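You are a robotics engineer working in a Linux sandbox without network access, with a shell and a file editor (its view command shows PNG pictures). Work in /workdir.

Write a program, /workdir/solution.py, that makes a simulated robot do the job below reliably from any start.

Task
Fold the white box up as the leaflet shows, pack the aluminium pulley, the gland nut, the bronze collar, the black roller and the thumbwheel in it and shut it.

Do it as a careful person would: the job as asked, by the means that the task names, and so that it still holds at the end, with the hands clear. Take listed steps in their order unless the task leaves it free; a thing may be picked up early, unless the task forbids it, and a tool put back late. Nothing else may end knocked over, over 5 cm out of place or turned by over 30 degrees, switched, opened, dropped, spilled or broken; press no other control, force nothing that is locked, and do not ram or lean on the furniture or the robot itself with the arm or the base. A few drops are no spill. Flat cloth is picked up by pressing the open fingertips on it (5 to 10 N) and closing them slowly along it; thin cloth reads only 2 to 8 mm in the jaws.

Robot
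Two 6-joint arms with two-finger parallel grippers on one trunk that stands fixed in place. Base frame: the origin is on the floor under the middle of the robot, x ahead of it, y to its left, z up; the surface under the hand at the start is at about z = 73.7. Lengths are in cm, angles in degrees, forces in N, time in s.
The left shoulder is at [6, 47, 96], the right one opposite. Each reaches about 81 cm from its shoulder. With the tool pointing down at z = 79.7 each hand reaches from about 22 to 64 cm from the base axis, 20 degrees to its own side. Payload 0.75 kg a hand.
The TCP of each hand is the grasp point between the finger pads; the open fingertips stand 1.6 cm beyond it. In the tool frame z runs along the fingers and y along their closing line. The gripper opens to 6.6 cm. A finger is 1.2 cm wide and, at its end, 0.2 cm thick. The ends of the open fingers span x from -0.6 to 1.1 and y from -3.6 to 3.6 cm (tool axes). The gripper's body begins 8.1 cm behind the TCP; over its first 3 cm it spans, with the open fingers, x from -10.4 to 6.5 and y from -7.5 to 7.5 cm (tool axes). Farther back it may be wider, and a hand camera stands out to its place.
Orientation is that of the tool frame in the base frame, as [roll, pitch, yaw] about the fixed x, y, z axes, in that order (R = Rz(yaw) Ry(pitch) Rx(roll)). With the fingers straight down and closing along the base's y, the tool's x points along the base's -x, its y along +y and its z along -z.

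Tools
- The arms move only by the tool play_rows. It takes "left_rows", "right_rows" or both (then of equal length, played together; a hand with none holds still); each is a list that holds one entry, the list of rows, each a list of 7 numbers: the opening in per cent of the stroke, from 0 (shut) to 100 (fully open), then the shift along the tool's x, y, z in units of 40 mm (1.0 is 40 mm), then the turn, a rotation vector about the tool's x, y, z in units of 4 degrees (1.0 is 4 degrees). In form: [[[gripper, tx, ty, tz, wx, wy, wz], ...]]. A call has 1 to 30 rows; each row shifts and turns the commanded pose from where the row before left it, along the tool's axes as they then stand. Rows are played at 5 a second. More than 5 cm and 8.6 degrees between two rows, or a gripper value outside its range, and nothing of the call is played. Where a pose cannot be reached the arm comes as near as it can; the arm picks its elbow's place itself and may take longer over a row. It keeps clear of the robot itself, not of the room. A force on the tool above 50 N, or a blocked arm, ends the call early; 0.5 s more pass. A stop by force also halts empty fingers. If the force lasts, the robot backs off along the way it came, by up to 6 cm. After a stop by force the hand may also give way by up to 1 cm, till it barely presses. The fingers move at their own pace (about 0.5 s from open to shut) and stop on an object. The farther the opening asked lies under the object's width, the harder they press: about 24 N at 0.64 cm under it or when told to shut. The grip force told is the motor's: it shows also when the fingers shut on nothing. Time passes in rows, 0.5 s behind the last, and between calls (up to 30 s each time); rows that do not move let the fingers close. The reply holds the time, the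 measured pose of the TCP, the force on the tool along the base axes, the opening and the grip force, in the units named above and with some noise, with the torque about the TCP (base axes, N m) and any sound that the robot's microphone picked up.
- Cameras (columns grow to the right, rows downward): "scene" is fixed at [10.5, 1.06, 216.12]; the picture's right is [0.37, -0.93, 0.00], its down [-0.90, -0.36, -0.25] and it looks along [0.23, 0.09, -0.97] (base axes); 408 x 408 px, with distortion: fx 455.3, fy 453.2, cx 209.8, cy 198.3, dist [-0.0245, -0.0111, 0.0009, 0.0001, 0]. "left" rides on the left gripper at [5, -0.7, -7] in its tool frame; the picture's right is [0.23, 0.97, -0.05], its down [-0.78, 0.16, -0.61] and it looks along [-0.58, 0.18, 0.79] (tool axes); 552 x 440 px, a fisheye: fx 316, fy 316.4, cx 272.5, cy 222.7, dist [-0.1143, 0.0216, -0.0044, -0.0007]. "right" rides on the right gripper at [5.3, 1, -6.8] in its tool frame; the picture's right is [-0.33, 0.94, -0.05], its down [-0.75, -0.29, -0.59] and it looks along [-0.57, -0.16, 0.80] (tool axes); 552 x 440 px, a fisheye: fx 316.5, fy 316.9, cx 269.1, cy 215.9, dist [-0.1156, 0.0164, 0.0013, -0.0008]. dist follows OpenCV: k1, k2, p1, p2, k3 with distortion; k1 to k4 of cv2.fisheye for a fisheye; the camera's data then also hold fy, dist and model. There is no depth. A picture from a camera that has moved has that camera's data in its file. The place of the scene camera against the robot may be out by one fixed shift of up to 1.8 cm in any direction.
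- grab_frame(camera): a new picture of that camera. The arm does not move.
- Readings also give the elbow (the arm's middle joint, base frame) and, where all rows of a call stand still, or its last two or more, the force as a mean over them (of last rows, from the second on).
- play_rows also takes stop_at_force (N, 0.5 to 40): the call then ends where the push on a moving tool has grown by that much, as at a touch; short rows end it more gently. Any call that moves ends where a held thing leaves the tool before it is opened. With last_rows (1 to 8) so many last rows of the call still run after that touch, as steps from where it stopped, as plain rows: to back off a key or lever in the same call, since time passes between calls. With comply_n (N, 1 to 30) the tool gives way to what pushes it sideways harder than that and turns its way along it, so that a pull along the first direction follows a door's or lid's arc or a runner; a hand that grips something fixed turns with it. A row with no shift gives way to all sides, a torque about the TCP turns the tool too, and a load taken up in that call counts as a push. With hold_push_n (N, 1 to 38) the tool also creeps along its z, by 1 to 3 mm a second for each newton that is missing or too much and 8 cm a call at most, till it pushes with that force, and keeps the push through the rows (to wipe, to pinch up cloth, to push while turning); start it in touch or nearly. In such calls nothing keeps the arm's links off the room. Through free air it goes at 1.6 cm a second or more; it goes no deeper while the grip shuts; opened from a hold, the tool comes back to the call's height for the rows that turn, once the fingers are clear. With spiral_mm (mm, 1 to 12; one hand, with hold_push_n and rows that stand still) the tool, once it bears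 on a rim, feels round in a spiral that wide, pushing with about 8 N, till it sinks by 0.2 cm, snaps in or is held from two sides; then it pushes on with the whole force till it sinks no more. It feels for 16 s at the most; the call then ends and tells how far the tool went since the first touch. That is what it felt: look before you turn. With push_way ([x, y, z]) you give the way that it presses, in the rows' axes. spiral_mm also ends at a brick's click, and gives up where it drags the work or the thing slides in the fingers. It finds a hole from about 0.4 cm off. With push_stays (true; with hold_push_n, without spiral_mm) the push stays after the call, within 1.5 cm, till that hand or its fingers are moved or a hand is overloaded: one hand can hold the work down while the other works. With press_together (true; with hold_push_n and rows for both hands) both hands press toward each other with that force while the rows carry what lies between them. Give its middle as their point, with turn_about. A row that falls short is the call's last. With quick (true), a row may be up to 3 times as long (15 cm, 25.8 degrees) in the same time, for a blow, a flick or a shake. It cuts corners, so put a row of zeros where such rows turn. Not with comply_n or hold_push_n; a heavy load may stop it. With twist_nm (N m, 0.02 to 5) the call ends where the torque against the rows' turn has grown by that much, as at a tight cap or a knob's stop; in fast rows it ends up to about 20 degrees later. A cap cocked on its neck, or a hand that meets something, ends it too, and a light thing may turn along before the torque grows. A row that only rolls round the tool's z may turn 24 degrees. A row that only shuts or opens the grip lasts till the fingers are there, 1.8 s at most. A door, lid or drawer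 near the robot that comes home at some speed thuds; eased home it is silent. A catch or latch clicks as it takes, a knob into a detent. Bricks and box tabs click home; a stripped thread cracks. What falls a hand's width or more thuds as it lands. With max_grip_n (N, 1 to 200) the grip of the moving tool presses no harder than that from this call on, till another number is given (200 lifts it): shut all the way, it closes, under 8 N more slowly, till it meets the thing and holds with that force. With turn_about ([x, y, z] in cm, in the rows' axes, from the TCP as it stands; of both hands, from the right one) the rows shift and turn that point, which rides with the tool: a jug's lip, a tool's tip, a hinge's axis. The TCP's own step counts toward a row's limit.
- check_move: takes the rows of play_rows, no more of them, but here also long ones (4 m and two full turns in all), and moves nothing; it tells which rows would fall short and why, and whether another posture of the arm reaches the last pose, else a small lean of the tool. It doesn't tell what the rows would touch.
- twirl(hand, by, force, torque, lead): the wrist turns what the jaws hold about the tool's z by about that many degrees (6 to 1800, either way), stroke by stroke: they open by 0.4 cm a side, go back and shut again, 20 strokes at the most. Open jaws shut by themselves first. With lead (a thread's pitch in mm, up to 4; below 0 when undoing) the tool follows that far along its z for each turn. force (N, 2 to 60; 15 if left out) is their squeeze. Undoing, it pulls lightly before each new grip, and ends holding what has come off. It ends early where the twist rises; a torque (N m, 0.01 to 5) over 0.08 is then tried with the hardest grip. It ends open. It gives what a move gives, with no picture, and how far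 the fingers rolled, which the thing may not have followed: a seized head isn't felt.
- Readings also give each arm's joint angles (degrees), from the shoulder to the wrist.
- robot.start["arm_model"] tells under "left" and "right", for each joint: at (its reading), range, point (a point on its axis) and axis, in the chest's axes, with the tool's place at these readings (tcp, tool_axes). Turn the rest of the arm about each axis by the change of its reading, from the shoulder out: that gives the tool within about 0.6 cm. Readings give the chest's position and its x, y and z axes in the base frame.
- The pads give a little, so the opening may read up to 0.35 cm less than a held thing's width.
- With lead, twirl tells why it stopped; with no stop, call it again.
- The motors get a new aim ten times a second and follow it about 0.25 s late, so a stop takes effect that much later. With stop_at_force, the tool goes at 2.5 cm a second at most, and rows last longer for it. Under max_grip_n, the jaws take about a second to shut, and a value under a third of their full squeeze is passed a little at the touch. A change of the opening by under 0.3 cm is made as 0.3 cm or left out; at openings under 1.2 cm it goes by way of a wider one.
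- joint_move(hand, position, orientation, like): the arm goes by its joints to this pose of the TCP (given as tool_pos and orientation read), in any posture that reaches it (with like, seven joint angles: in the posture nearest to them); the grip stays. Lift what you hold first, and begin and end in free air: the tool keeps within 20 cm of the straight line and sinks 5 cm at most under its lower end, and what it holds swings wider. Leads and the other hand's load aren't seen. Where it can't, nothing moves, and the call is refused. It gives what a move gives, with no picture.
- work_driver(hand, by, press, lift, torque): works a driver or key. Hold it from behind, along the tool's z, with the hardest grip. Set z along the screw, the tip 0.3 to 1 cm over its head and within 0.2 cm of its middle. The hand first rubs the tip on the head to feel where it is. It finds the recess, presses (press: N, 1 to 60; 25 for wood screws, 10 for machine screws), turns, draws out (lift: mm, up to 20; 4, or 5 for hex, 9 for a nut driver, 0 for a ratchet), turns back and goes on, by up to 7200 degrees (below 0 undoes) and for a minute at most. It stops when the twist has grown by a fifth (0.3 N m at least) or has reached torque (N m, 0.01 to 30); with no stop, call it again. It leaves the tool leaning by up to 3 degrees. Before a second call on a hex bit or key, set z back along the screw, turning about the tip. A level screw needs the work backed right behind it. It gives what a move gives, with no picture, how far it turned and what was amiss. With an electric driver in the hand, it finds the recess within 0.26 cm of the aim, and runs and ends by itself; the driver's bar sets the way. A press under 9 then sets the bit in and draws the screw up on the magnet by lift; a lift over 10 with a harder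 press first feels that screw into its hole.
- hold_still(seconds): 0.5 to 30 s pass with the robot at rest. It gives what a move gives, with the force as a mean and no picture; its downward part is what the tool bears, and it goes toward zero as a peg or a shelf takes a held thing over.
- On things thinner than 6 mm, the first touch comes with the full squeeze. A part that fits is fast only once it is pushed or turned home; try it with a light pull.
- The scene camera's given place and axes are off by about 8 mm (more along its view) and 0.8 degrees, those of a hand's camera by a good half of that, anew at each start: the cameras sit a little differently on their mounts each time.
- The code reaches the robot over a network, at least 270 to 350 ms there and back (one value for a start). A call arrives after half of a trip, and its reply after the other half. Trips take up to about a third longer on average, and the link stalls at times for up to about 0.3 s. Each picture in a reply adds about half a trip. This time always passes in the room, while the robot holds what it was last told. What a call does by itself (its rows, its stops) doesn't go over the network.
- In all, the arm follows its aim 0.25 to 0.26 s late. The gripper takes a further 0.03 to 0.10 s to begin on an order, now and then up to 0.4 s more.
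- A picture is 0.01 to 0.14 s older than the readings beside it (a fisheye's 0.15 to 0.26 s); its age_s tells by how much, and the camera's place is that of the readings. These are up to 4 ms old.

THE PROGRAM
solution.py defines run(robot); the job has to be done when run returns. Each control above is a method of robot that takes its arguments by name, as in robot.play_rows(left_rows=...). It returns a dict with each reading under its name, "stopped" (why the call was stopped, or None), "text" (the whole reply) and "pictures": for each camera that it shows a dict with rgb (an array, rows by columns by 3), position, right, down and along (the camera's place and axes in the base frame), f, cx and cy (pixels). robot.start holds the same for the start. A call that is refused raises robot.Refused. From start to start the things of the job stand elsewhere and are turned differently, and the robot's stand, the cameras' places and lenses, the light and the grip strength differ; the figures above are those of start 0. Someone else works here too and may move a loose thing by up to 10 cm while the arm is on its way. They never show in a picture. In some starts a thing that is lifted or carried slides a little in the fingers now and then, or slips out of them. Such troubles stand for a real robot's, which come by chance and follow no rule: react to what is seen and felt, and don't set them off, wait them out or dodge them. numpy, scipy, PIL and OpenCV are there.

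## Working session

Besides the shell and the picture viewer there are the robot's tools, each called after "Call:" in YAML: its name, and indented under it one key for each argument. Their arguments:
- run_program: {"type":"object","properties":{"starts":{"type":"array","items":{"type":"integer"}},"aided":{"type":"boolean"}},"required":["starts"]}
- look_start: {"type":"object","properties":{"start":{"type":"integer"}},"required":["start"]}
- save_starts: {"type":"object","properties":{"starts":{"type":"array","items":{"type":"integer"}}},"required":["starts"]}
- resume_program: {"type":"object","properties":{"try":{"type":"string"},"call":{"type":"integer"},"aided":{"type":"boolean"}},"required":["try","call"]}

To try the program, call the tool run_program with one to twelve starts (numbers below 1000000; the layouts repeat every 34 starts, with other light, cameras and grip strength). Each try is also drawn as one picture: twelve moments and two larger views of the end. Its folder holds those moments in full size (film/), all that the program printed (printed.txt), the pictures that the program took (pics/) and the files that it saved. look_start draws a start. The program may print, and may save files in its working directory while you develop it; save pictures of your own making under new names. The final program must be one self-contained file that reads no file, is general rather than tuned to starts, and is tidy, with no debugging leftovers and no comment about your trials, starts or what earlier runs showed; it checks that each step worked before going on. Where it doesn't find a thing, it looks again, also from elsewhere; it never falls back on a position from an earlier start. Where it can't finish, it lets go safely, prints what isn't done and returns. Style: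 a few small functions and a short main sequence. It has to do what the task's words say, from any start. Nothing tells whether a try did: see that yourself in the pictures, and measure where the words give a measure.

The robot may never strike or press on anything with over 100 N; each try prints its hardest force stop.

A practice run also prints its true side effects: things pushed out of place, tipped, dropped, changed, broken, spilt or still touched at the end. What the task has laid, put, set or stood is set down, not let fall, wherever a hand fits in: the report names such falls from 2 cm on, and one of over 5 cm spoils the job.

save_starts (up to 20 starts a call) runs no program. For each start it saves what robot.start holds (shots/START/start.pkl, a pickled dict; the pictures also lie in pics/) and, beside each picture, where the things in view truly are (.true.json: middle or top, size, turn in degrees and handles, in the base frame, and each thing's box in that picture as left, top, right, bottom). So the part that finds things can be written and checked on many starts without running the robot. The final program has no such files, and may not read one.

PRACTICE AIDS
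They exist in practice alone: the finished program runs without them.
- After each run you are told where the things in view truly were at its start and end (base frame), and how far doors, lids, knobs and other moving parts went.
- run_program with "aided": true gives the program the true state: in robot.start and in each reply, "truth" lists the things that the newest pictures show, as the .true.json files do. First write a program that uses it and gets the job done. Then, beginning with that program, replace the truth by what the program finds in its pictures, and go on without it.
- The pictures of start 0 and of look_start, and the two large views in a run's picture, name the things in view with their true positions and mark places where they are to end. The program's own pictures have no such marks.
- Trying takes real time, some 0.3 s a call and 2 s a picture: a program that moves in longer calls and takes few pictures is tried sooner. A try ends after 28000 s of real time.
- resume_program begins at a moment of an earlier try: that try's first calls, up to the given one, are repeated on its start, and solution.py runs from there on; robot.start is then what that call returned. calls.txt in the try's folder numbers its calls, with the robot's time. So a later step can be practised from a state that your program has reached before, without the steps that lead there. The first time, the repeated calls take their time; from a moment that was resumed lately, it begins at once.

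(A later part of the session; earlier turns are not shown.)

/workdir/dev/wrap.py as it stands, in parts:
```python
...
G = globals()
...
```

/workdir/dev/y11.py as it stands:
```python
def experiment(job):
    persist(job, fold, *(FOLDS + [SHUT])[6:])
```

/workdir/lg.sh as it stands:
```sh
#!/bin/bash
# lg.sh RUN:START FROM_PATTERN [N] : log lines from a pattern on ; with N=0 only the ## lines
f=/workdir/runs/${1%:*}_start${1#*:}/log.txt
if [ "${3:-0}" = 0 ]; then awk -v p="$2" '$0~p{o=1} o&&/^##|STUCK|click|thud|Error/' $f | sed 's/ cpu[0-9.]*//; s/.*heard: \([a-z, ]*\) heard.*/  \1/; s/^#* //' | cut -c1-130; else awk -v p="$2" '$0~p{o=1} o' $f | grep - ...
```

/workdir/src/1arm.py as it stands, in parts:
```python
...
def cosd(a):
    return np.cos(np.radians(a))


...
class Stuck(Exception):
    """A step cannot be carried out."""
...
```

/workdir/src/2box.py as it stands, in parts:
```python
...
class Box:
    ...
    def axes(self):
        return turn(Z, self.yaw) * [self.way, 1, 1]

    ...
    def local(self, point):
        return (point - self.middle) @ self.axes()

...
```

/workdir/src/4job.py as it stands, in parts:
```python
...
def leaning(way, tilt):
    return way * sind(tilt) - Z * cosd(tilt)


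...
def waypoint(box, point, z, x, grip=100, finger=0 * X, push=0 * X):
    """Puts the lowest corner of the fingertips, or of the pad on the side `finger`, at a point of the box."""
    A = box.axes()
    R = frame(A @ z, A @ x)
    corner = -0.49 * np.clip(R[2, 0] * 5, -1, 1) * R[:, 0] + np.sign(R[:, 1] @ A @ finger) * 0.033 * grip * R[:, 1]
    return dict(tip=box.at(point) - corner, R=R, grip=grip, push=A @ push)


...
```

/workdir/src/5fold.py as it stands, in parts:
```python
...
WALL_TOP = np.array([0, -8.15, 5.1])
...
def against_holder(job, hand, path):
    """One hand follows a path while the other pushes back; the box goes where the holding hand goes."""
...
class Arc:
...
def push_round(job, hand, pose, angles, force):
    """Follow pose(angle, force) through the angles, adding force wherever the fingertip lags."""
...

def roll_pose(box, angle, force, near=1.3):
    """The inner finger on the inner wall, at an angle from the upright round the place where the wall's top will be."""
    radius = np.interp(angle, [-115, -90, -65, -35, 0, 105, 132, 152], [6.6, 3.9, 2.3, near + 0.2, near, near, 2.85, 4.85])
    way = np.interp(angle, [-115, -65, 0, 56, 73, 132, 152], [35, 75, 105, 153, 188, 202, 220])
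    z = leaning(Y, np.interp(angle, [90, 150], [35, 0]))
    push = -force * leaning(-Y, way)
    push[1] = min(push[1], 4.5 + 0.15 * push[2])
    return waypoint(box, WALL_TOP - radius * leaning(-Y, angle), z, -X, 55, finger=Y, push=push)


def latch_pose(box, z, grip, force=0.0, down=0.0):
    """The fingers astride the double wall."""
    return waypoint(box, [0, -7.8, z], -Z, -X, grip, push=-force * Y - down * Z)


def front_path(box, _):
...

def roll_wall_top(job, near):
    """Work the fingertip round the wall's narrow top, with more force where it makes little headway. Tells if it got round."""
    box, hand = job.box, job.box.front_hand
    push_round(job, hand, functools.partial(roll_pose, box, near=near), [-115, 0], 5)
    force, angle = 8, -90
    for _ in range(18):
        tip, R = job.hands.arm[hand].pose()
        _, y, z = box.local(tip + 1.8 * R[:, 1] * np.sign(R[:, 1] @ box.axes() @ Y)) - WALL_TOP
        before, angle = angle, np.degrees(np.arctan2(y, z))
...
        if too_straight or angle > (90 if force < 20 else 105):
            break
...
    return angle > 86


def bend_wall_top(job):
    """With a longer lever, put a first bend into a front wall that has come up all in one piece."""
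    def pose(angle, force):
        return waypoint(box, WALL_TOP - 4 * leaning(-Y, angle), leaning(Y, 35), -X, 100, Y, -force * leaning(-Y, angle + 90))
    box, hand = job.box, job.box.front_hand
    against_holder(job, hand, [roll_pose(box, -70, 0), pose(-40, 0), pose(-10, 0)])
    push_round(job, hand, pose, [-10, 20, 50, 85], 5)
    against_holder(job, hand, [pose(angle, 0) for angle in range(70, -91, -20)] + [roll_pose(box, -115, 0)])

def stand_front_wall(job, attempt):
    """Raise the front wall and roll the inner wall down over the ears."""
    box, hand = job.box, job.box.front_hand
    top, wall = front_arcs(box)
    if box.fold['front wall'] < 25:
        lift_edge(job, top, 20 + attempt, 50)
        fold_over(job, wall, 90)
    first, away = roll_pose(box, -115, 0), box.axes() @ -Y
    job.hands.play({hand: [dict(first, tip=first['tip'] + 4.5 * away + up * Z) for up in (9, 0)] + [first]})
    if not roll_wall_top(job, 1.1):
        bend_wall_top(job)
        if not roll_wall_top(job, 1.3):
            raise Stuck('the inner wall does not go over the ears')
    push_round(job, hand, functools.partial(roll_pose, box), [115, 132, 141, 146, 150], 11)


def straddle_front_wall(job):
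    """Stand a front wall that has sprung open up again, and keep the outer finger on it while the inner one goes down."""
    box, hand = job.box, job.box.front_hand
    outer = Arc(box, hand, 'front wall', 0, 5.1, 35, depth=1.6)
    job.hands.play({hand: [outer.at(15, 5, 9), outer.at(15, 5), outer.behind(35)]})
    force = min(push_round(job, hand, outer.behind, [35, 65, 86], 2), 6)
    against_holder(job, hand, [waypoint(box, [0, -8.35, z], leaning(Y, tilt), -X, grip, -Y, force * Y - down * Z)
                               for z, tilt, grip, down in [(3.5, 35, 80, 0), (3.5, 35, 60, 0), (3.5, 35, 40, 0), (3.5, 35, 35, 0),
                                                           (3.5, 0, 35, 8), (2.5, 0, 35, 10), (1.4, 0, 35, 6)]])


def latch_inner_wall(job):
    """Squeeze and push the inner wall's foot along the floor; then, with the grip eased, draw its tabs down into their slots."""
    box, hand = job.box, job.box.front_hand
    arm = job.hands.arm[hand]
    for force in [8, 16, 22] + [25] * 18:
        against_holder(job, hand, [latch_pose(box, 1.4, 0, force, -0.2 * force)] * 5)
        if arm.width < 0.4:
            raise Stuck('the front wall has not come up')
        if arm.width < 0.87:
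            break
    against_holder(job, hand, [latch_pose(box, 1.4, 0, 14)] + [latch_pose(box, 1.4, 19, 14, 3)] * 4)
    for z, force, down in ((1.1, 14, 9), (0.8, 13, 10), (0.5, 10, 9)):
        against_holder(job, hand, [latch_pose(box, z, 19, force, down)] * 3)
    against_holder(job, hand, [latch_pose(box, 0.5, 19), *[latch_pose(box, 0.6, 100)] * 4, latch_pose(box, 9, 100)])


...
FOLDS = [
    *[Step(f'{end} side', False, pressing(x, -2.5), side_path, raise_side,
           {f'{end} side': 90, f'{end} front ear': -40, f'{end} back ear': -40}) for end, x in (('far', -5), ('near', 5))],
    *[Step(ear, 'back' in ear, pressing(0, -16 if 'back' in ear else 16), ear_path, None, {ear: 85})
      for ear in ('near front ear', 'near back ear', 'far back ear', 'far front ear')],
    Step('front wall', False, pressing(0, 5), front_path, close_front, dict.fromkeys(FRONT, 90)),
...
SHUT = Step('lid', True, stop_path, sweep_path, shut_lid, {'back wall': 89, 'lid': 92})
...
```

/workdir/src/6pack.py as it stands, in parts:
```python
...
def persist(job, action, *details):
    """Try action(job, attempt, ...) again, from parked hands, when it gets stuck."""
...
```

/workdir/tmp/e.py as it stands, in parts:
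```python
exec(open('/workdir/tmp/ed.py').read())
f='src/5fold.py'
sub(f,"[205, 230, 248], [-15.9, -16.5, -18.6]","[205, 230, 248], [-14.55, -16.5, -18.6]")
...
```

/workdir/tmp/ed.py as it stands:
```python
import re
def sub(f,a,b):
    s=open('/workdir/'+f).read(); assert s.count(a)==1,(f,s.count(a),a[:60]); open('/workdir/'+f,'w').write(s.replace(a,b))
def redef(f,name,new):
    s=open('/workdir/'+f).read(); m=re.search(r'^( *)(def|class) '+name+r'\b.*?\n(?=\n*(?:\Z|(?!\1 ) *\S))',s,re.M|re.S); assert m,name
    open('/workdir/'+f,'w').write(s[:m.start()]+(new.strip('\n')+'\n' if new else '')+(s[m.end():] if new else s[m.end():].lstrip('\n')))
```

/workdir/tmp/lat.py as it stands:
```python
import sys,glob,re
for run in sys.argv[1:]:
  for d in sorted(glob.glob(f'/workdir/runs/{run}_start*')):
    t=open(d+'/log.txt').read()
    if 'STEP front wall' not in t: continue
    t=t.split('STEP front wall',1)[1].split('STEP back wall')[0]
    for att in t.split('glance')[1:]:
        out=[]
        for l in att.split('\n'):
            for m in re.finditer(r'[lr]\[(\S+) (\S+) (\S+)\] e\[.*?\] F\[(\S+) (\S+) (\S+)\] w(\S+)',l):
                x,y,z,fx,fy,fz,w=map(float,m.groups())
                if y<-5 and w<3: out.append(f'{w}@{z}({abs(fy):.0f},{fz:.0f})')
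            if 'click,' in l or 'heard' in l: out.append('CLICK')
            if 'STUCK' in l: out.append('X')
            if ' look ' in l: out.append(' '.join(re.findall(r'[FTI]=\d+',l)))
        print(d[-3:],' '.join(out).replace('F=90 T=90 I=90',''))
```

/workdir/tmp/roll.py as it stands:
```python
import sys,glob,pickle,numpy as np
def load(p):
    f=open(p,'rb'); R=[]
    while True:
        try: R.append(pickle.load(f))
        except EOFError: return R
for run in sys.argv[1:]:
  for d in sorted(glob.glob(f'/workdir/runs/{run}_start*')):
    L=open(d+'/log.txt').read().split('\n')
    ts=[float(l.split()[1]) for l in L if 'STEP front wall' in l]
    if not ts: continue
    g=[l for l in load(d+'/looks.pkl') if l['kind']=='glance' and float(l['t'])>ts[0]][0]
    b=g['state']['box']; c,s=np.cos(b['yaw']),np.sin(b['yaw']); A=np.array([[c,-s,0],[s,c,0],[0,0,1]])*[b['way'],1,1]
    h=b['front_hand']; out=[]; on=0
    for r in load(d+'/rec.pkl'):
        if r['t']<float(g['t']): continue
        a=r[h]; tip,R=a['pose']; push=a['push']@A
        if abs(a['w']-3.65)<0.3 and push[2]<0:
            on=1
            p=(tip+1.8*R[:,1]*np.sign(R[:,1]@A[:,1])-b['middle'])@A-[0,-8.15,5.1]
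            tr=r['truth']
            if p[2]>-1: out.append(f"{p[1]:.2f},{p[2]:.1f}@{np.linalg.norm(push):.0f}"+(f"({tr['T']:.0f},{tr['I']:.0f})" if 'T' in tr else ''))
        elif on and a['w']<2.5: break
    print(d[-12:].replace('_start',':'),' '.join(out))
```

```bash
cd /workdir/tmp && cat > e1.py <<'EOF'
from ed import *
f='src/5fold.py'
sub(f,"""[(3.5, 35, 80, 0), (3.5, 35, 60, 0), (3.5, 35, 40, 0), (3.5, 35, 35, 0),
                                                           (3.5, 0, 35, 8), (2.5, 0, 35, 10), (1.4, 0, 35, 6)]])""",
"""[(4.3, 35, 100, 0), *[(4.3, 35, 42, 0)] * 5, (3.5, 0, 42, 8), (1.5, 0, 42, 6)]])""")
redef(f,'roll_wall_top','''
def roll_wall_top(job, near):
    """Work the fingertip round the wall's narrow top, with more force where it makes little headway. Tells if it got round.

    The nearer the finger is, the more force it needs, but the surer the top bends rather than the inner wall.
    """
    def finger():
        tip, R = job.hands.arm[hand].pose()
        _, y, z = box.local(tip + 1.8 * R[:, 1] * np.sign(R[:, 1] @ box.axes() @ Y)) - WALL_TOP
        return np.degrees(np.arctan2(y, z)), np.hypot(y, z)
    box, hand = job.box, job.box.front_hand
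    push_round(job, hand, functools.partial(roll_pose, box, near=near - 0.5), [-115, 0], 5)
    for short in np.arange(0.4, -0.1, -0.1):
        if finger()[1] < near - 0.05:
            against_holder(job, hand, [roll_pose(box, 0, 5, near - short)])
    force, angle = 8, -90
    for _ in range(18):
        before, angle = angle, finger()[0]
        too_straight = angle < np.interp(force, [12, 15, 40], [-90, 10, 35])
        if too_straight or angle > (90 if force < 20 else 105):
            break
        force = min(force + 3.5 * (angle - before < 10), 40)
        against_holder(job, hand, [roll_pose(box, angle + 8, force, near - 0.15)])
    return angle > 86
''')
sub(f,"roll_wall_top(job, 1.1)","roll_wall_top(job, 1.22)")
sub(f,"roll_wall_top(job, 1.3)","roll_wall_top(job, 1.42)")
EOF
python e1.py && cd .. && cat > dev/y12.py <<'EOF'
def experiment(job):
    real = G['latch_inner_wall']
    def once(job):
        G['latch_inner_wall'] = real
        against_holder(job, job.box.front_hand, [latch_pose(job.box, 1.4, 24, 8)] * 8)
        against_holder(job, job.box.front_hand, [latch_pose(job.box, 1.4, 100), latch_pose(job.box, 9, 100)])
        raise Stuck('test')
    G['latch_inner_wall'] = once
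    persist(job, fold, *(FOLDS + [SHUT])[6:])
EOF
cat > tmp/fw.sh <<'EOF'
python mky.py $1 'front wall' 074:172 063:125 063:132 064:136 063:128 064:139 064:159 057:121 057:122 074:176 057:120 057:115 074:171
EOF
bash tmp/fw.sh dev/y12.py
```

```text
(no output)
```

Call:
resume_program:
  try: "074_start172"
  call: 301
  aided: true

```text
start 172: the program ran to its end; ended at 773 s after 88 calls; force stops 0; side effects: none; picture: runs/080_start172/film.png
truly, at the start (base frame, cm): white box middle [43.5, -9.0, 73.6], turned 3.0 degrees; aluminium pulley middle [35.1, 35.2, 74.3], turned -86.0 degrees; white box inside top [43.5, -8.8, 73.7], turned 3.0 degrees; gland nut middle [46.6, -33.7, 74.3], turned 94.0 degrees; bronze collar middle [60.1, 27.3, 74.4], turned 71.0 degrees; black roller middle [39.0, -37.5, 74.3], turned 106.0 degrees; thumbwheel middle [32.3, -27.4, 74.3], turned 126.0 degrees; white box left back ear middle [30.2, 0.9, 73.6], turned to 0.0 degrees (shut 90.0, open 0.0); white box left lid wing middle [30.6, 11.5, 73.6], turned to 0.0 degrees (shut 90.0, open 0.0); white box back wall middle [42.9, 1.7, 73.6], turned to -0.0 degrees (shut 90.0, open 0.0); white box lid middle [42.3, 11.9, 73.6], turned to 0.0 degrees (shut 90.0, open 0.0); white box left side middle [30.8, -9.7, 73.6], turned to 0.0 degrees (shut 90.0, open 0.0); white box inner wall middle [44.5, -25.4, 73.6], turned to -0.0 degrees (shut 90.0, open 0.0); white box wall top middle [44.3, -22.6, 73.6], turned to -0.0 degrees (shut 90.0, open 0.0); white box lid flap middle [41.7, 21.6, 73.6], turned to 0.0 degrees (shut 90.0, open 0.0); white box front wall middle [44.1, -19.7, 73.6], turned to -0.0 degrees (shut 90.0, open 0.0)
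truly, at the end (base frame, cm): white box middle [35.0, -2.8, 73.6], turned 13.0 degrees; aluminium pulley middle [53.3, 44.7, 74.3], turned -37.0 degrees; white box inside top [35.0, -2.7, 73.7], turned 13.0 degrees; gland nut middle [46.1, -41.6, 74.3], turned 37.0 degrees; bronze collar middle [60.1, 27.3, 74.4], turned 71.0 degrees; black roller middle [39.0, -37.5, 74.3], turned 106.0 degrees; thumbwheel middle [34.0, -43.6, 74.3], turned 83.0 degrees; white box lid flap middle [28.1, 27.1, 73.6], turned to 0.0 degrees (shut 90.0, open 0.0); white box lid middle [30.3, 17.6, 73.6], turned to -0.0 degrees (shut 90.0, open 0.0); white box right lid wing middle [41.6, 20.5, 73.6], turned to 0.2 degrees (shut 90.0, open 0.0); white box wall top middle [36.8, -10.5, 78.7], turned to 89.9 degrees (shut 90.0, open 0.0); white box left lid wing middle [18.9, 15.3, 73.6], turned to 0.1 degrees (shut 90.0, open 0.0)
truly, parts that move: white box left back ear turns from 90 (shut) to 0 (open) degrees: 0 at the start, 0 to 84.7 on the way, 84.6 at the end; white box left lid wing turns from 90 (shut) to 0 (open) degrees: 0 at the start, 0 to 0.1 on the way, 0.1 at the end; white box back wall turns from 90 (shut) to 0 (open) degrees: -0 at the start, -0 to 0.1 on the way, -0 at the end; white box lid turns from 90 (shut) to 0 (open) degrees: 0 at the start, -0.2 to 0 on the way, -0 at the end; white box left side turns from 90 (shut) to 0 (open) degrees: 0 at the start, 0 to 90 on the way, 89.7 at the end; white box inner wall turns from 90 (shut) to 0 (open) degrees: -0 at the start, -0 to 109.6 on the way, 89.3 at the end; white box wall top turns from 90 (shut) to 0 (open) degrees: -0 at the start, -0.1 to 97.2 on the way, 89.9 at the end; white box lid flap turns from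 90 (shut) to 0 (open) degrees: 0 at the start, 0 to 0 on the way, 0 at the end
```

Call:
resume_program:
  try: "064_start136"
  call: 295
  aided: true

```text
start 136: the program ran to its end; ended at 832 s after 116 calls; force stops 0; side effects: none; picture: runs/081_start136/film.png
truly, at the start (base frame, cm): white box middle [41.6, 4.1, 73.8], turned 7.0 degrees; aluminium pulley middle [50.1, -24.2, 74.6], turned -140.0 degrees; white box inside top [41.6, 4.3, 74.0], turned 7.0 degrees; gland nut middle [44.2, -33.2, 74.6], turned 104.0 degrees; bronze collar middle [39.8, 51.4, 74.7], turned -133.0 degrees; black roller middle [59.6, -29.4, 74.6], turned 151.0 degrees; thumbwheel middle [25.9, 40.6, 74.5], turned 42.0 degrees; white box left back ear middle [27.7, 13.1, 73.8], turned to 0.0 degrees (shut 90.0, open 0.0); white box back wall middle [40.3, 14.8, 73.8], turned to -0.0 degrees (shut 90.0, open 0.0); white box left lid wing middle [27.4, 23.8, 73.8], turned to 0.0 degrees (shut 90.0, open 0.0); white box lid middle [39.0, 24.9, 73.8], turned to 0.0 degrees (shut 90.0, open 0.0); white box left side middle [29.0, 2.5, 73.8], turned to 0.0 degrees (shut 90.0, open 0.0); white box left front ear middle [30.4, -8.1, 73.8], turned to -0.0 degrees (shut 90.0, open 0.0); white box inner wall middle [43.7, -12.2, 73.8], turned to -0.0 degrees (shut 90.0, open 0.0); white box wall top middle [43.3, -9.4, 73.8], turned to -0.0 degrees (shut 90.0, open 0.0); white box front wall middle [43.0, -6.5, 73.8], turned to -0.0 degrees (shut 90.0, open 0.0)
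truly, at the end (base frame, cm): white box middle [36.1, -0.7, 73.8], turned -4.0 degrees; aluminium pulley middle [50.1, -24.2, 74.6], turned -140.0 degrees; white box inside top [36.1, -0.5, 74.0], turned -4.0 degrees; gland nut middle [44.2, -33.2, 74.6], turned 104.0 degrees; bronze collar middle [39.8, 51.4, 74.7], turned -133.0 degrees; black roller middle [59.6, -29.4, 74.6], turned 151.0 degrees; thumbwheel middle [27.5, 58.3, 74.5], turned 131.0 degrees; white box lid flap middle [38.1, 29.9, 73.8], turned to 0.0 degrees (shut 90.0, open 0.0); white box left lid wing middle [25.9, 21.3, 73.9], turned to 0.1 degrees (shut 90.0, open 0.0); white box lid middle [37.5, 20.2, 73.8], turned to -0.3 degrees (shut 90.0, open 0.0)
truly, parts that move: white box left back ear turns from 90 (shut) to 0 (open) degrees: 0 at the start, 0 to 85.2 on the way, 85.1 at the end; white box back wall turns from 90 (shut) to 0 (open) degrees: -0 at the start, -0.1 to 0.7 on the way, 0.2 at the end; white box left lid wing turns from 90 (shut) to 0 (open) degrees: 0 at the start, 0 to 0.1 on the way, 0.1 at the end; white box lid turns from 90 (shut) to 0 (open) degrees: 0 at the start, -0.3 to 0.1 on the way, -0.3 at the end; white box left side turns from 90 (shut) to 0 (open) degrees: 0 at the start, 0 to 89.8 on the way, 89.3 at the end; white box left front ear turns from 90 (shut) to 0 (open) degrees: -0 at the start, -0 to 100.1 on the way, 89.6 at the end; white box inner wall turns from 90 (shut) to 0 (open) degrees: -0 at the start, -0 to 109.2 on the way, 91 at the end; white box wall top turns from 90 (shut) to 0 (open) degrees: -0 at the start, -0.3 to 93 on the way, 88.2 at the end
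```

```bash
cd /workdir && python tmp/roll.py 080 081 | cut -c1-600; for r in 080:172 081:136; do ./lg.sh $r 'STUCK test' 60 | sed 's/ l\[[^w]*w3.[23]//; s/ [LR][a-z]*=[0-9]*//g; s/ e\[[^]]*\]//' | grep -v '^[0-9]*$' | cut -c1-125 | tail -n +7; echo; done
```

```text
080:172 0.53,1.3@4(7,36) 0.80,1.1@7(12,46) 0.87,1.0@8(14,50) 0.91,1.0@10(16,53) 1.00,0.8@14(18,58) 1.01,0.8@18(20,59) 1.14,0.6@22(29,60) 0.72,-0.0@26(62,61) 0.65,0.0@26(65,56) 0.60,-0.0@29(66,54) 0.56,-0.0@32(66,54) 0.53,-0.0@36(67,53) 0.46,-0.0@40(68,51) 0.44,-0.1@40(69,51) 0.41,-0.1@40(69,51) 0.41,-0.1@40(70,50) 0.39,-0.1@40(71,50) 0.43,-0.1@40(72,50) 0.43,-0.1@40(72,50)
081:136 -0.01,0.9@4(6,20) 0.04,1.0@4(8,21) 0.12,1.0@4(8,22) 0.10,1.0@4(8,22) 0.06,1.0@4(7,22) 0.04,1.1@4(6,22) 0.20,1.2@5(8,24) 0.28,1.1@7(11,27) 0.34,1.1@9(12,29) 0.38,1.1@12(13,31) 0.43,1.0@14(15,33) 0.49,1.0@17(17,35) 0.56,0.9@21(22,35) 0.70,0.8@25(30,35) 0.89,0.5@28(47,35) 0.98,0.0@32(68,35) 0.75,-0.4@32(88,40)
## 723 glance p6 box[35.2 -3.3 11.9] F=52/51 T=91/57 I=87/42 cpu0.1
725 r[0.4 -16.1 11.8] F[2 2 4] w6.6
728 r[0.1 -8.6 4.0] F[-7 -7 3] w6.6 F=68
730 r[-0.0 -6.9 5.0] F[-1 -3 -7] w6.6 F=64
731 r[0.0 -5.8 5.5] F[-7 -10 4] w6.6 F=83
735 r[-0.3 -6.7 1.3] F[2 1 5] w2.8 I=63 F=89
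738 r[-0.4 -7.6 1.3] F[-2 11 -8] w0.8 I=110 F=90
740 r[-0.3 -7.9 1.3] F[-3 14 -4] w1.4 I=108
741 I=100  heard: click, click heard=click, click
743 r[-0.3 -7.8 1.0] F[-9 6 15] w1.4 I=99
744 r[-0.2 -7.8 0.6] F[-7 5 12] w1.4
747 r[0.2 -7.9 9.1] F[-1 -1 -5] w6.5 I=97
754 r[0.0 -7.5 8.9] F[-0 0 -5] w0.0 I=89 F=89
756 r[-15.1 -38.2 30.5] F[5 2 3] w0.0
## 773 look p8 box[35.3 -3.5 12.3] F=90/89 T=90/90 I=90/89 cpu0.2
### 773 END

710 r[0.0 -16.0 10.9] F[8 7 -3] w6.6
713 r[0.1 -8.7 4.2] F[-5 -7 4] w6.6 I=40 T=60 F=69
715 r[-0.0 -7.0 5.1] F[-5 -7 1] w6.6 I=39 T=53 F=68
716 r[0.0 -5.8 5.4] F[-7 -10 4] w6.6 F=88
719 r[-0.3 -7.0 1.2] F[-3 -4 4] w2.9 I=67 T=89 F=90
722 r[-0.4 -7.3 1.1] F[6 18 -10] w1.9 I=80 T=85 F=89
724 r[-0.4 -7.4 1.3] F[4 22 -11] w1.8 I=88 T=80 B=1
726 I=94 T=76
728 r[-0.4 -7.6 1.3] F[6 32 -10] w1.3 I=103 T=71
730 r[-0.3 -7.9 1.2] F[5 28 -12] w0.8 I=109 B=0 F=90
732 r[0.1 -8.1 1.4] F[-9 1 1] w1.4 I=108 T=70
734 r[0.2 -8.2 0.9] F[-5 4 7] w1.4 I=109
736 r[0.2 -8.1 0.5] F[-2 6 7] w1.4
737 r[0.3 -8.1 0.1] F[0 7 6] w1.3
740 r[0.3 -7.9 8.9] F[-0 0 -6] w6.6
746 r[-0.0 -7.5 9.0] F[-0 -0 -6] w0.0 I=108
   STUCK the tabs of the inner wall have not clicked home
748 r[0.1 -7.6 9.1] F[0 0 -5] w6.6
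750 r[-1.2 -9.2 17.7] F[0 1 -5] w6.6
752 r[-4.9 -43.7 30.1] F[6 3 3] w6.6
## 769 look p8 box[36.4 -0.8 -3.8] F=89/90 T=82/70 I=90/108 cpu2.5
774 l[-0.1 4.8 10.6] F[-8 7 4] w6.6
## 781 glance p9 box[36.6 -0.8 -3.8] F=89/90 T=82/70 I=90/108 cpu0.1
784 r[0.0 -16.0 11.0] F[8 7 -3] w6.6
787 r[-0.0 -8.6 4.1] F[-6 -6 3] w6.6
788 r[-0.2 -6.5 5.4] F[-5 -6 0] w6.6
790 r[0.0 -5.7 5.4] F[-6 -7 3] w6.6
793 r[-0.3 -7.2 1.1] F[-3 -4 5] w2.8 I=95 T=64 F=88
795 r[-0.3 -7.9 0.9] F[8 18 -6] w0.8 I=109 T=72 F=90
797 r[-0.2 -8.2 0.9] F[6 22 -7] w1.5 I=108 T=73
799 r[-0.1 -8.2 0.8] F[-6 5 7] w1.4 I=107 T=74
801 r[-0.1 -8.2 0.5] F[-4 8 8] w1.4 I=105 T=75
802 r[-0.1 -8.2 0.3] F[-2 6 7] w1.4 I=104 T=76
805 r[0.1 -7.7 9.0] F[0 -0 -5] w6.5 I=102
812 r[0.1 -7.5 9.0] F[-0 -0 -6] w0.0 I=91 T=88 F=89  heard: click, click heard=click, click
814 r[-5.4 -43.5 30.2] F[7 3 3] w0.0
## 832 look p11 box[36.5 -1.0 -3.8] F=90/89 T=90/88 I=90/91 cpu0.2
### 832 END
```

```bash
cd /workdir/tmp && cat > e1.py <<'EOF'
from ed import *
f='src/5fold.py'
redef(f,'roll_pose','''
def roll_pose(box, angle, force, near=1.3):
    """The inner finger on the inner wall, at an angle from the upright round the place where the wall's top will be.

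    Up to the upright it rides on the rising wall; from there it keeps as near to the top as it has come.
    """
    along = WALL_TOP[2] * cosd(min(angle, 0))
    radius = np.sqrt(along ** 2 + near * (near + 2 * WALL_TOP[2])) - along
    radius = np.interp(angle, [105, 132, 152], [radius, 2.85, 4.85])
    way = np.interp(angle, [-115, -65, 0, 56, 73, 132, 152], [35, 75, 105, 153, 188, 202, 220])
    z = leaning(Y, np.interp(angle, [90, 150], [35, 0]))
    push = -force * leaning(-Y, way)
    push[1] = min(push[1], 4.5 + 0.15 * push[2])
    return waypoint(box, WALL_TOP - radius * leaning(-Y, angle), z, -X, 55, finger=Y, push=push)
''')
redef(f,'roll_wall_top','''
def roll_wall_top(job, near):
    """Work the fingertip round the wall's narrow top, with more force where it makes little headway. Tells if it got round.

    A nearer finger needs more force, but makes it surer that the top bends before the inner wall gives way.
    """
    box, hand = job.box, job.box.front_hand
    push_round(job, hand, functools.partial(roll_pose, box, near=near), [-115, 0], 5)
    force, angle = 8, -90
    for _ in range(18):
        tip, R = job.hands.arm[hand].pose()
        _, y, z = box.local(tip + 1.8 * R[:, 1] * np.sign(R[:, 1] @ box.axes() @ Y)) - WALL_TOP
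        before, angle = angle, np.degrees(np.arctan2(y, z))
        too_straight = angle < np.interp(force, [12, 15, 40], [-90, 10, 35])
        if too_straight or angle > (90 if force < 20 else 105) or 86 < before < angle < before + 3:
            break
        force = min(force + 3.5 * (angle - before < 10), 40)
        against_holder(job, hand, [roll_pose(box, angle + 8, force, near)])
    return angle > 86
''')
sub(f,"roll_wall_top(job, 1.22)","roll_wall_top(job, 1.08)")
sub(f,"roll_wall_top(job, 1.42)","roll_wall_top(job, 1.3)")
sub(f," or 86 < before < angle < before + 3","")
sub(f,"return waypoint(box, [0, -7.8, z], -Z","return waypoint(box, [0, -8.1 if grip else -7.8, z], -Z")
EOF
python e1.py && cd .. && bash tmp/fw.sh dev/y11.py
```

```text
(no output)
```

Call:
resume_program:
  try: "074_start172"
  call: 301
  aided: true

```text
start 172: the program ran to its end; ended at 724 s after 64 calls; force stops 0; side effects: none; picture: runs/082_start172/film.png
truly, at the start (base frame, cm): white box middle [43.5, -9.0, 73.6], turned 3.0 degrees; aluminium pulley middle [35.1, 35.2, 74.3], turned -86.0 degrees; white box inside top [43.5, -8.8, 73.7], turned 3.0 degrees; gland nut middle [46.6, -33.7, 74.3], turned 94.0 degrees; bronze collar middle [60.1, 27.3, 74.4], turned 71.0 degrees; black roller middle [39.0, -37.5, 74.3], turned 106.0 degrees; thumbwheel middle [32.3, -27.4, 74.3], turned 126.0 degrees; white box left back ear middle [30.2, 0.9, 73.6], turned to 0.0 degrees (shut 90.0, open 0.0); white box left lid wing middle [30.6, 11.5, 73.6], turned to 0.0 degrees (shut 90.0, open 0.0); white box back wall middle [42.9, 1.7, 73.6], turned to -0.0 degrees (shut 90.0, open 0.0); white box lid middle [42.3, 11.9, 73.6], turned to 0.0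 degrees (shut 90.0, open 0.0); white box left side middle [30.8, -9.7, 73.6], turned to 0.0 degrees (shut 90.0, open 0.0); white box inner wall middle [44.5, -25.4, 73.6], turned to -0.0 degrees (shut 90.0, open 0.0); white box wall top middle [44.3, -22.6, 73.6], turned to -0.0 degrees (shut 90.0, open 0.0); white box lid flap middle [41.7, 21.6, 73.6], turned to 0.0 degrees (shut 90.0, open 0.0); white box front wall middle [44.1, -19.7, 73.6], turned to -0.0 degrees (shut 90.0, open 0.0)
truly, at the end (base frame, cm): white box middle [35.9, -4.5, 73.6], turned 12.0 degrees; aluminium pulley middle [53.3, 44.7, 74.3], turned -37.0 degrees; white box inside top [35.9, -4.3, 73.7], turned 12.0 degrees; gland nut middle [46.1, -41.6, 74.3], turned 37.0 degrees; bronze collar middle [60.1, 27.3, 74.4], turned 71.0 degrees; black roller middle [39.0, -37.5, 74.3], turned 106.0 degrees; thumbwheel middle [34.0, -43.6, 74.3], turned 83.0 degrees; white box lid flap middle [29.6, 25.6, 73.6], turned to 0.0 degrees (shut 90.0, open 0.0); white box lid middle [31.6, 16.0, 73.6], turned to 0.0 degrees (shut 90.0, open 0.0); white box wall top middle [37.5, -12.1, 78.7], turned to 90.1 degrees (shut 90.0, open 0.0); white box right lid wing middle [42.9, 18.8, 73.6], turned to 0.2 degrees (shut 90.0, open 0.0); white box front wall middle [37.6, -12.5, 76.1], turned to 89.4 degrees (shut 90.0, open 0.0); white box left lid wing middle [20.1, 13.9, 73.6], turned to 0.1 degrees (shut 90.0, open 0.0); white box inner wall middle [37.5, -11.8, 76.2], turned to 89.1 degrees (shut 90.0, open 0.0)
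truly, parts that move: white box left back ear turns from 90 (shut) to 0 (open) degrees: 0 at the start, 0 to 84.7 on the way, 84.7 at the end; white box left lid wing turns from 90 (shut) to 0 (open) degrees: 0 at the start, 0 to 0.1 on the way, 0.1 at the end; white box back wall turns from 90 (shut) to 0 (open) degrees: -0 at the start, -0 to 0.1 on the way, -0 at the end; white box lid turns from 90 (shut) to 0 (open) degrees: 0 at the start, -0.1 to 0 on the way, 0 at the end; white box left side turns from 90 (shut) to 0 (open) degrees: 0 at the start, 0 to 90 on the way, 90 at the end; white box inner wall turns from 90 (shut) to 0 (open) degrees: -0 at the start, -0 to 109.6 on the way, 89.1 at the end; white box wall top turns from 90 (shut) to 0 (open) degrees: -0 at the start, -0.1 to 97.4 on the way, 90.1 at the end; white box lid flap turns from 90 (shut) to 0 (open) degrees: 0 at the start, 0 to 0 on the way, 0 at the end
```

Call:
resume_program:
  try: "064_start136"
  call: 295
  aided: true

```text
start 136: the program ran to its end; ended at 790 s after 94 calls; force stops 0; side effects: none; picture: runs/083_start136/film.png
truly, at the start (base frame, cm): white box middle [41.6, 4.1, 73.8], turned 7.0 degrees; aluminium pulley middle [50.1, -24.2, 74.6], turned -140.0 degrees; white box inside top [41.6, 4.3, 74.0], turned 7.0 degrees; gland nut middle [44.2, -33.2, 74.6], turned 104.0 degrees; bronze collar middle [39.8, 51.4, 74.7], turned -133.0 degrees; black roller middle [59.6, -29.4, 74.6], turned 151.0 degrees; thumbwheel middle [25.9, 40.6, 74.5], turned 42.0 degrees; white box left back ear middle [27.7, 13.1, 73.8], turned to 0.0 degrees (shut 90.0, open 0.0); white box back wall middle [40.3, 14.8, 73.8], turned to -0.0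 degrees (shut 90.0, open 0.0); white box left lid wing middle [27.4, 23.8, 73.8], turned to 0.0 degrees (shut 90.0, open 0.0); white box lid middle [39.0, 24.9, 73.8], turned to 0.0 degrees (shut 90.0, open 0.0); white box left side middle [29.0, 2.5, 73.8], turned to 0.0 degrees (shut 90.0, open 0.0); white box left front ear middle [30.4, -8.1, 73.8], turned to -0.0 degrees (shut 90.0, open 0.0); white box inner wall middle [43.7, -12.2, 73.8], turned to -0.0 degrees (shut 90.0, open 0.0); white box wall top middle [43.3, -9.4, 73.8], turned to -0.0 degrees (shut 90.0, open 0.0); white box front wall middle [43.0, -6.5, 73.8], turned to -0.0 degrees (shut 90.0, open 0.0)
truly, at the end (base frame, cm): white box middle [36.0, -0.8, 73.8], turned -4.0 degrees; aluminium pulley middle [50.1, -24.2, 74.6], turned -140.0 degrees; white box inside top [36.1, -0.6, 74.0], turned -4.0 degrees; gland nut middle [44.2, -33.2, 74.6], turned 104.0 degrees; bronze collar middle [39.8, 51.4, 74.7], turned -133.0 degrees; black roller middle [59.6, -29.4, 74.6], turned 151.0 degrees; thumbwheel middle [27.5, 58.3, 74.5], turned 131.0 degrees; white box lid flap middle [38.2, 29.8, 73.8], turned to 0.0 degrees (shut 90.0, open 0.0); white box left lid wing middle [25.9, 21.3, 73.8], turned to 0.1 degrees (shut 90.0, open 0.0); white box lid middle [37.5, 20.1, 73.8], turned to -0.0 degrees (shut 90.0, open 0.0); white box wall top middle [35.5, -8.6, 78.9], turned to 89.3 degrees (shut 90.0, open 0.0)
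truly, parts that move: white box left back ear turns from 90 (shut) to 0 (open) degrees: 0 at the start, 0 to 85.2 on the way, 85.2 at the end; white box back wall turns from 90 (shut) to 0 (open) degrees: -0 at the start, -0.1 to 1.1 on the way, 0 at the end; white box left lid wing turns from 90 (shut) to 0 (open) degrees: 0 at the start, 0 to 0.1 on the way, 0.1 at the end; white box lid turns from 90 (shut) to 0 (open) degrees: 0 at the start, -0.2 to 0.1 on the way, -0 at the end; white box left side turns from 90 (shut) to 0 (open) degrees: 0 at the start, 0 to 89.9 on the way, 89.8 at the end; white box left front ear turns from 90 (shut) to 0 (open) degrees: -0 at the start, -0 to 93.7 on the way, 89.6 at the end; white box inner wall turns from 90 (shut) to 0 (open) degrees: -0 at the start, -0 to 110 on the way, 89.9 at the end; white box wall top turns from 90 (shut) to 0 (open) degrees: -0 at the start, -0.3 to 96.4 on the way, 89.3 at the end
```

Call:
resume_program:
  try: "063_start125"
  call: 318
  aided: true

```text
start 125: the program ran to its end; ended at 766 s after 59 calls; force stops 0; side effects: none; picture: runs/084_start125/film.png
truly, at the start (base frame, cm): white box middle [38.5, -10.9, 73.3], turned 44.0 degrees; aluminium pulley middle [53.2, -46.7, 74.1], turned -54.0 degrees; white box inside top [38.4, -10.8, 73.5], turned 44.0 degrees; gland nut middle [22.7, 31.5, 74.1], turned 167.0 degrees; bronze collar middle [46.3, -36.1, 74.2], turned 9.0 degrees; black roller middle [57.1, -34.9, 74.1], turned 37.0 degrees; thumbwheel middle [42.7, 21.6, 74.0], turned -33.0 degrees; white box left front ear middle [36.8, -27.4, 73.3], turned to -0.0 degrees (shut 90.0, open 0.0); white box lid middle [24.0, 4.2, 73.3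], turned to -0.0 degrees (shut 90.0, open 0.0); white box left side middle [29.3, -19.7, 73.3], turned to 0.0 degrees (shut 90.0, open 0.0); white box back wall middle [31.1, -3.2, 73.3], turned to -0.0 degrees (shut 90.0, open 0.0); white box right lid wing middle [32.1, 12.5, 73.3], turned to 0.0 degrees (shut 90.0, open 0.0); white box right back ear middle [40.2, 5.6, 73.3], turned to 0.0 degrees (shut 90.0, open 0.0); white box wall top middle [48.0, -20.7, 73.3], turned to -0.0 degrees (shut 90.0, open 0.0); white box lid flap middle [17.2, 11.2, 73.3], turned to 0.0 degrees (shut 90.0, open 0.0); white box front wall middle [45.9, -18.6, 73.3], turned to -0.0 degrees (shut 90.0, open 0.0)
truly, at the end (base frame, cm): white box middle [35.9, -3.3, 73.3], turned 10.0 degrees; aluminium pulley middle [53.2, -46.7, 74.1], turned -54.0 degrees; white box inside top [35.9, -3.1, 73.5], turned 10.0 degrees; gland nut middle [43.8, 54.4, 74.1], turned -79.0 degrees; bronze collar middle [46.3, -36.1, 74.2], turned 9.0 degrees; black roller middle [57.1, -34.9, 74.1], turned 37.0 degrees; thumbwheel middle [62.0, 30.7, 74.0], turned -15.0 degrees; white box lid flap middle [30.8, 26.9, 73.3], turned to 0.0 degrees (shut 90.0, open 0.0); white box lid middle [32.4, 17.3, 73.3], turned to -0.0 degrees (shut 90.0, open 0.0); white box wall top middle [37.2, -11.0, 78.5], turned to 84.4 degrees (shut 90.0, open 0.0); white box right lid wing middle [43.9, 19.6, 73.3], turned to 0.2 degrees (shut 90.0, open 0.0); white box left lid wing middle [20.9, 15.7, 73.3], turned to 0.1 degrees (shut 90.0, open 0.0); white box front wall middle [37.3, -11.4, 75.9], turned to 89.5 degrees (shut 90.0, open 0.0)
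truly, parts that move: white box left front ear turns from 90 (shut) to 0 (open) degrees: -0 at the start, -0 to 90.8 on the way, 89.6 at the end; white box lid turns from 90 (shut) to 0 (open) degrees: -0 at the start, -0 to -0 on the way, -0 at the end; white box left side turns from 90 (shut) to 0 (open) degrees: 0 at the start, 0 to 89.8 on the way, 88.9 at the end; white box back wall turns from 90 (shut) to 0 (open) degrees: -0 at the start, -0 to 0.8 on the way, 0 at the end; white box right lid wing turns from 90 (shut) to 0 (open) degrees: 0 at the start, 0 to 0.2 on the way, 0.2 at the end; white box right back ear turns from 90 (shut) to 0 (open) degrees: 0 at the start, 0 to 85.4 on the way, 85.3 at the end; white box wall top turns from 90 (shut) to 0 (open) degrees: -0 at the start, -0.2 to 91.1 on the way, 84.4 at the end; white box lid flap turns from 90 (shut) to 0 (open) degrees: 0 at the start, 0 to 0 on the way, 0 at the end
```

```bash
cd /workdir && python tmp/roll.py 082 083 084 | cut -c1-700; python tmp/roll2.py 082 083 084 | sed 's/ -[0-9.]*@[^ ]*//g' | cut -c1-400; python tmp/lat.py 082 083 084
```

```text
082:172 0.17,1.3@4(6,32) 0.55,1.2@6(8,36) 0.70,1.1@7(12,42) 0.81,1.0@10(14,48) 0.87,0.9@13(17,51) 0.87,0.9@17(18,53) 0.94,0.8@20(20,56) 0.96,0.7@24(23,58) 1.05,0.5@29(33,58) 0.82,-0.1@32(70,57) 0.59,-0.0@32(71,48) 0.55,-0.1@36(72,48) 0.53,-0.0@39(72,48) 0.50,-0.0@40(73,48) 0.49,-0.0@40(73,48) 0.48,-0.1@40(73,48) 0.45,-0.1@40(74,46) 0.44,-0.1@40(75,46) 0.43,-0.1@40(75,46)
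083:136 0.11,1.3@4(5,21) 0.38,1.2@6(11,28) 0.42,1.1@6(12,31) 0.45,1.1@9(13,32) 0.53,1.1@11(15,35) 0.58,1.0@14(17,37) 0.58,1.0@17(18,38) 0.67,0.9@20(23,38) 0.73,0.8@24(27,38) 0.79,0.7@29(33,38) 0.66,0.0@34(72,38) 0.66,-0.1@36(77,38) 0.72,-0.4@36(86,40)
084:125 -0.27,0.7@4(4,25) -0.27,0.7@5(4,25) -0.27,0.7@5(4,25) -0.28,0.7@5(4,25) 0.21,1.4@4(5,38) 0.48,1.2@6(10,49) 0.62,1.0@7(13,56) 0.71,0.9@10(16,63) 0.77,0.7@13(19,71) 0.90,0.4@18(32,72) 0.98,0.1@18(49,72) 0.71,-0.5@18(81,66)
082:172 w0.8(71,110) w1.5(76,104) w1.4(82,99) w1.4(83,97) w1.4(84,97)
083:136 0.0@34(72,38) w2.2(95,65) w2.1(93,67) w2.0(91,71) w1.9(87,77) w1.8(83,83) w1.7(80,88) w1.6(77,92) w1.4(74,97) w1.3(72,101) w1.0(70,108) w0.8(70,110) w1.5(70,108) w1.5(70,109) w1.5(70,109) w1.4(70,109)
084:125 0.1@18(49,72) w1.6(77,92) w0.8(74,106) w1.5(76,105) w1.4(80,100) w1.4(80,100) w1.4(81,100)
172 0.8@1.7(16,-6) 1.5@1.7(24,-4) CLICK 1.4@1.4(15,17) 1.4@1.2(6,16) 0.0@9.0(1,-5) 0.0@30.6(2,3) 
136 2.2@1.5(25,-8) 2.0@1.7(34,-11) 1.8@1.7(30,-11) 1.6@1.7(24,-8) 1.3@1.7(18,-6) 0.8@1.7(14,-5) 1.5@1.6(24,-4) 1.5@1.4(8,10) 1.5@1.0(7,8) 1.4@0.5(6,7) 0.0@9.1(0,-5) X F=88 T=99 I=90
136 2.8@1.1(4,5) 0.8@1.0(19,-11) 1.5@1.0(25,-10) 1.5@0.7(14,9) 1.4@0.4(11,8) 0.0@9.0(1,-6) CLICK 0.0@30.2(2,3) 
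125 1.6@1.4(18,-9) 0.8@1.4(23,-11) 1.5@1.4(23,-7) CLICK 1.4@1.2(8,15) 1.4@0.7(4,11) 0.0@8.9(0,-5) 0.0@31.0(3,3) 
```

```bash
cd /workdir/tmp && cat > e1.py <<'EOF'
from ed import *
f='src/5fold.py'
redef(f,'roll_wall_top','''
def roll_wall_top(job, near):
    """Work the fingertip round the wall's narrow top, with more force where it makes little headway. Tells if it got round.

    A nearer finger needs more force, but makes it surer that the top bends before the inner wall gives way.
    """
    def finger():
        tip, R = job.hands.arm[hand].pose()
        return (box.local(tip + 1.8 * R[:, 1] * np.sign(R[:, 1] @ box.axes() @ Y)) - WALL_TOP)[1:]
    box, hand = job.box, job.box.front_hand
    push_round(job, hand, functools.partial(roll_pose, box, near=near - 0.15), [-115, 0], 5)
    for higher in (0, 0.15, 0.3, 0.45):
        if np.hypot(*finger()) < near - 0.1:
            against_holder(job, hand, [roll_pose(box, 0, 5, near + higher)])
    force, angle = 8, -90
    for _ in range(18):
        before, angle = angle, np.degrees(np.arctan2(*finger()))
        too_straight = angle < np.interp(force, [12, 15, 40], [-90, 10, 35])
        if too_straight or angle > (90 if force < 20 else 105):
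            break
        force = min(force + 3.5 * (angle - before < 10), 40)
        against_holder(job, hand, [roll_pose(box, angle + 8, force, near)])
    return angle > 86
''')
sub(f,"roll_wall_top(job, 1.08)","roll_wall_top(job, 1.22)")
sub(f,"roll_wall_top(job, 1.3)","roll_wall_top(job, 1.35)")
sub(f,"""    against_holder(job, hand, [latch_pose(box, 1.4, 0, 14)] + [latch_pose(box, 1.4, 19, 14, 3)] * 4)
    for z, force, down in ((1.1, 14, 9), (0.8, 13, 10), (0.5, 10, 9)):
""","""    firm = np.clip(force, 14, 20)
    against_holder(job, hand, [latch_pose(box, 1.4, 0, firm)] + [latch_pose(box, 1.4, 19, firm, 3)] * 4)
    for z, force, down in ((1.1, firm, 9), (0.8, firm - 1, 10), (0.5, 10, 9)):
""")
EOF
python e1.py && cd .. && bash tmp/fw.sh dev/y11.py; cat > tmp/fr.sh <<'EOF'
python tmp/roll.py $@ | sed 's/ [0-9.]*,-0.[0-9]@40[^ ]*//g' | cut -c1-600; python tmp/roll2.py $@ | sed 's/ -*[0-9.]*@[^ ]*//g' | cut -c1-300; python tmp/lat.py $@
EOF
```

```text
(no output)
```

Call:
resume_program:
  try: "074_start172"
  call: 301
  aided: true

```text
start 172: the program ran to its end; ended at 719 s after 60 calls; force stops 0; side effects: none; picture: runs/085_start172/film.png
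truly, at the start (base frame, cm): white box middle [43.5, -9.0, 73.6], turned 3.0 degrees; aluminium pulley middle [35.1, 35.2, 74.3], turned -86.0 degrees; white box inside top [43.5, -8.8, 73.7], turned 3.0 degrees; gland nut middle [46.6, -33.7, 74.3], turned 94.0 degrees; bronze collar middle [60.1, 27.3, 74.4], turned 71.0 degrees; black roller middle [39.0, -37.5, 74.3], turned 106.0 degrees; thumbwheel middle [32.3, -27.4, 74.3], turned 126.0 degrees; white box left back ear middle [30.2, 0.9, 73.6], turned to 0.0 degrees (shut 90.0, open 0.0); white box left lid wing middle [30.6, 11.5, 73.6], turned to 0.0 degrees (shut 90.0, open 0.0); white box back wall middle [42.9, 1.7, 73.6], turned to -0.0 degrees (shut 90.0, open 0.0); white box lid middle [42.3, 11.9, 73.6], turned to 0.0 degrees (shut 90.0, open 0.0); white box left side middle [30.8, -9.7, 73.6], turned to 0.0 degrees (shut 90.0, open 0.0); white box inner wall middle [44.5, -25.4, 73.6], turned to -0.0 degrees (shut 90.0, open 0.0); white box wall top middle [44.3, -22.6, 73.6], turned to -0.0 degrees (shut 90.0, open 0.0); white box lid flap middle [41.7, 21.6, 73.6], turned to 0.0 degrees (shut 90.0, open 0.0); white box front wall middle [44.1, -19.7, 73.6], turned to -0.0 degrees (shut 90.0, open 0.0)
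truly, at the end (base frame, cm): white box middle [35.9, -4.6, 73.6], turned 12.0 degrees; aluminium pulley middle [53.3, 44.7, 74.3], turned -37.0 degrees; white box inside top [35.9, -4.4, 73.7], turned 12.0 degrees; gland nut middle [46.1, -41.6, 74.3], turned 37.0 degrees; bronze collar middle [60.1, 27.3, 74.4], turned 71.0 degrees; black roller middle [39.0, -37.5, 74.3], turned 106.0 degrees; thumbwheel middle [34.0, -43.6, 74.3], turned 83.0 degrees; white box lid flap middle [29.7, 25.5, 73.6], turned to 0.0 degrees (shut 90.0, open 0.0); white box wall top middle [37.5, -12.3, 78.7], turned to 90.1 degrees (shut 90.0, open 0.0); white box lid middle [31.6, 15.9, 73.6], turned to 0.0 degrees (shut 90.0, open 0.0); white box right lid wing middle [43.0, 18.6, 73.6], turned to 0.2 degrees (shut 90.0, open 0.0); white box front wall middle [37.5, -12.6, 76.1], turned to 89.4 degrees (shut 90.0, open 0.0); white box inner wall middle [37.4, -11.9, 76.2], turned to 89.1 degrees (shut 90.0, open 0.0); white box left lid wing middle [20.2, 13.9, 73.6], turned to 0.1 degrees (shut 90.0, open 0.0)
truly, parts that move: white box left back ear turns from 90 (shut) to 0 (open) degrees: 0 at the start, 0 to 84.7 on the way, 84.6 at the end; white box left lid wing turns from 90 (shut) to 0 (open) degrees: 0 at the start, 0 to 0.1 on the way, 0.1 at the end; white box back wall turns from 90 (shut) to 0 (open) degrees: -0 at the start, -0 to 0.1 on the way, -0 at the end; white box lid turns from 90 (shut) to 0 (open) degrees: 0 at the start, -0.1 to 0 on the way, 0 at the end; white box left side turns from 90 (shut) to 0 (open) degrees: 0 at the start, 0 to 90.1 on the way, 90.1 at the end; white box inner wall turns from 90 (shut) to 0 (open) degrees: -0 at the start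, -0 to 109.8 on the way, 89.1 at the end; white box wall top turns from 90 (shut) to 0 (open) degrees: -0 at the start, -0.1 to 97.2 on the way, 90.1 at the end; white box lid flap turns from 90 (shut) to 0 (open) degrees: 0 at the start, 0 to 0 on the way, 0 at the end
```

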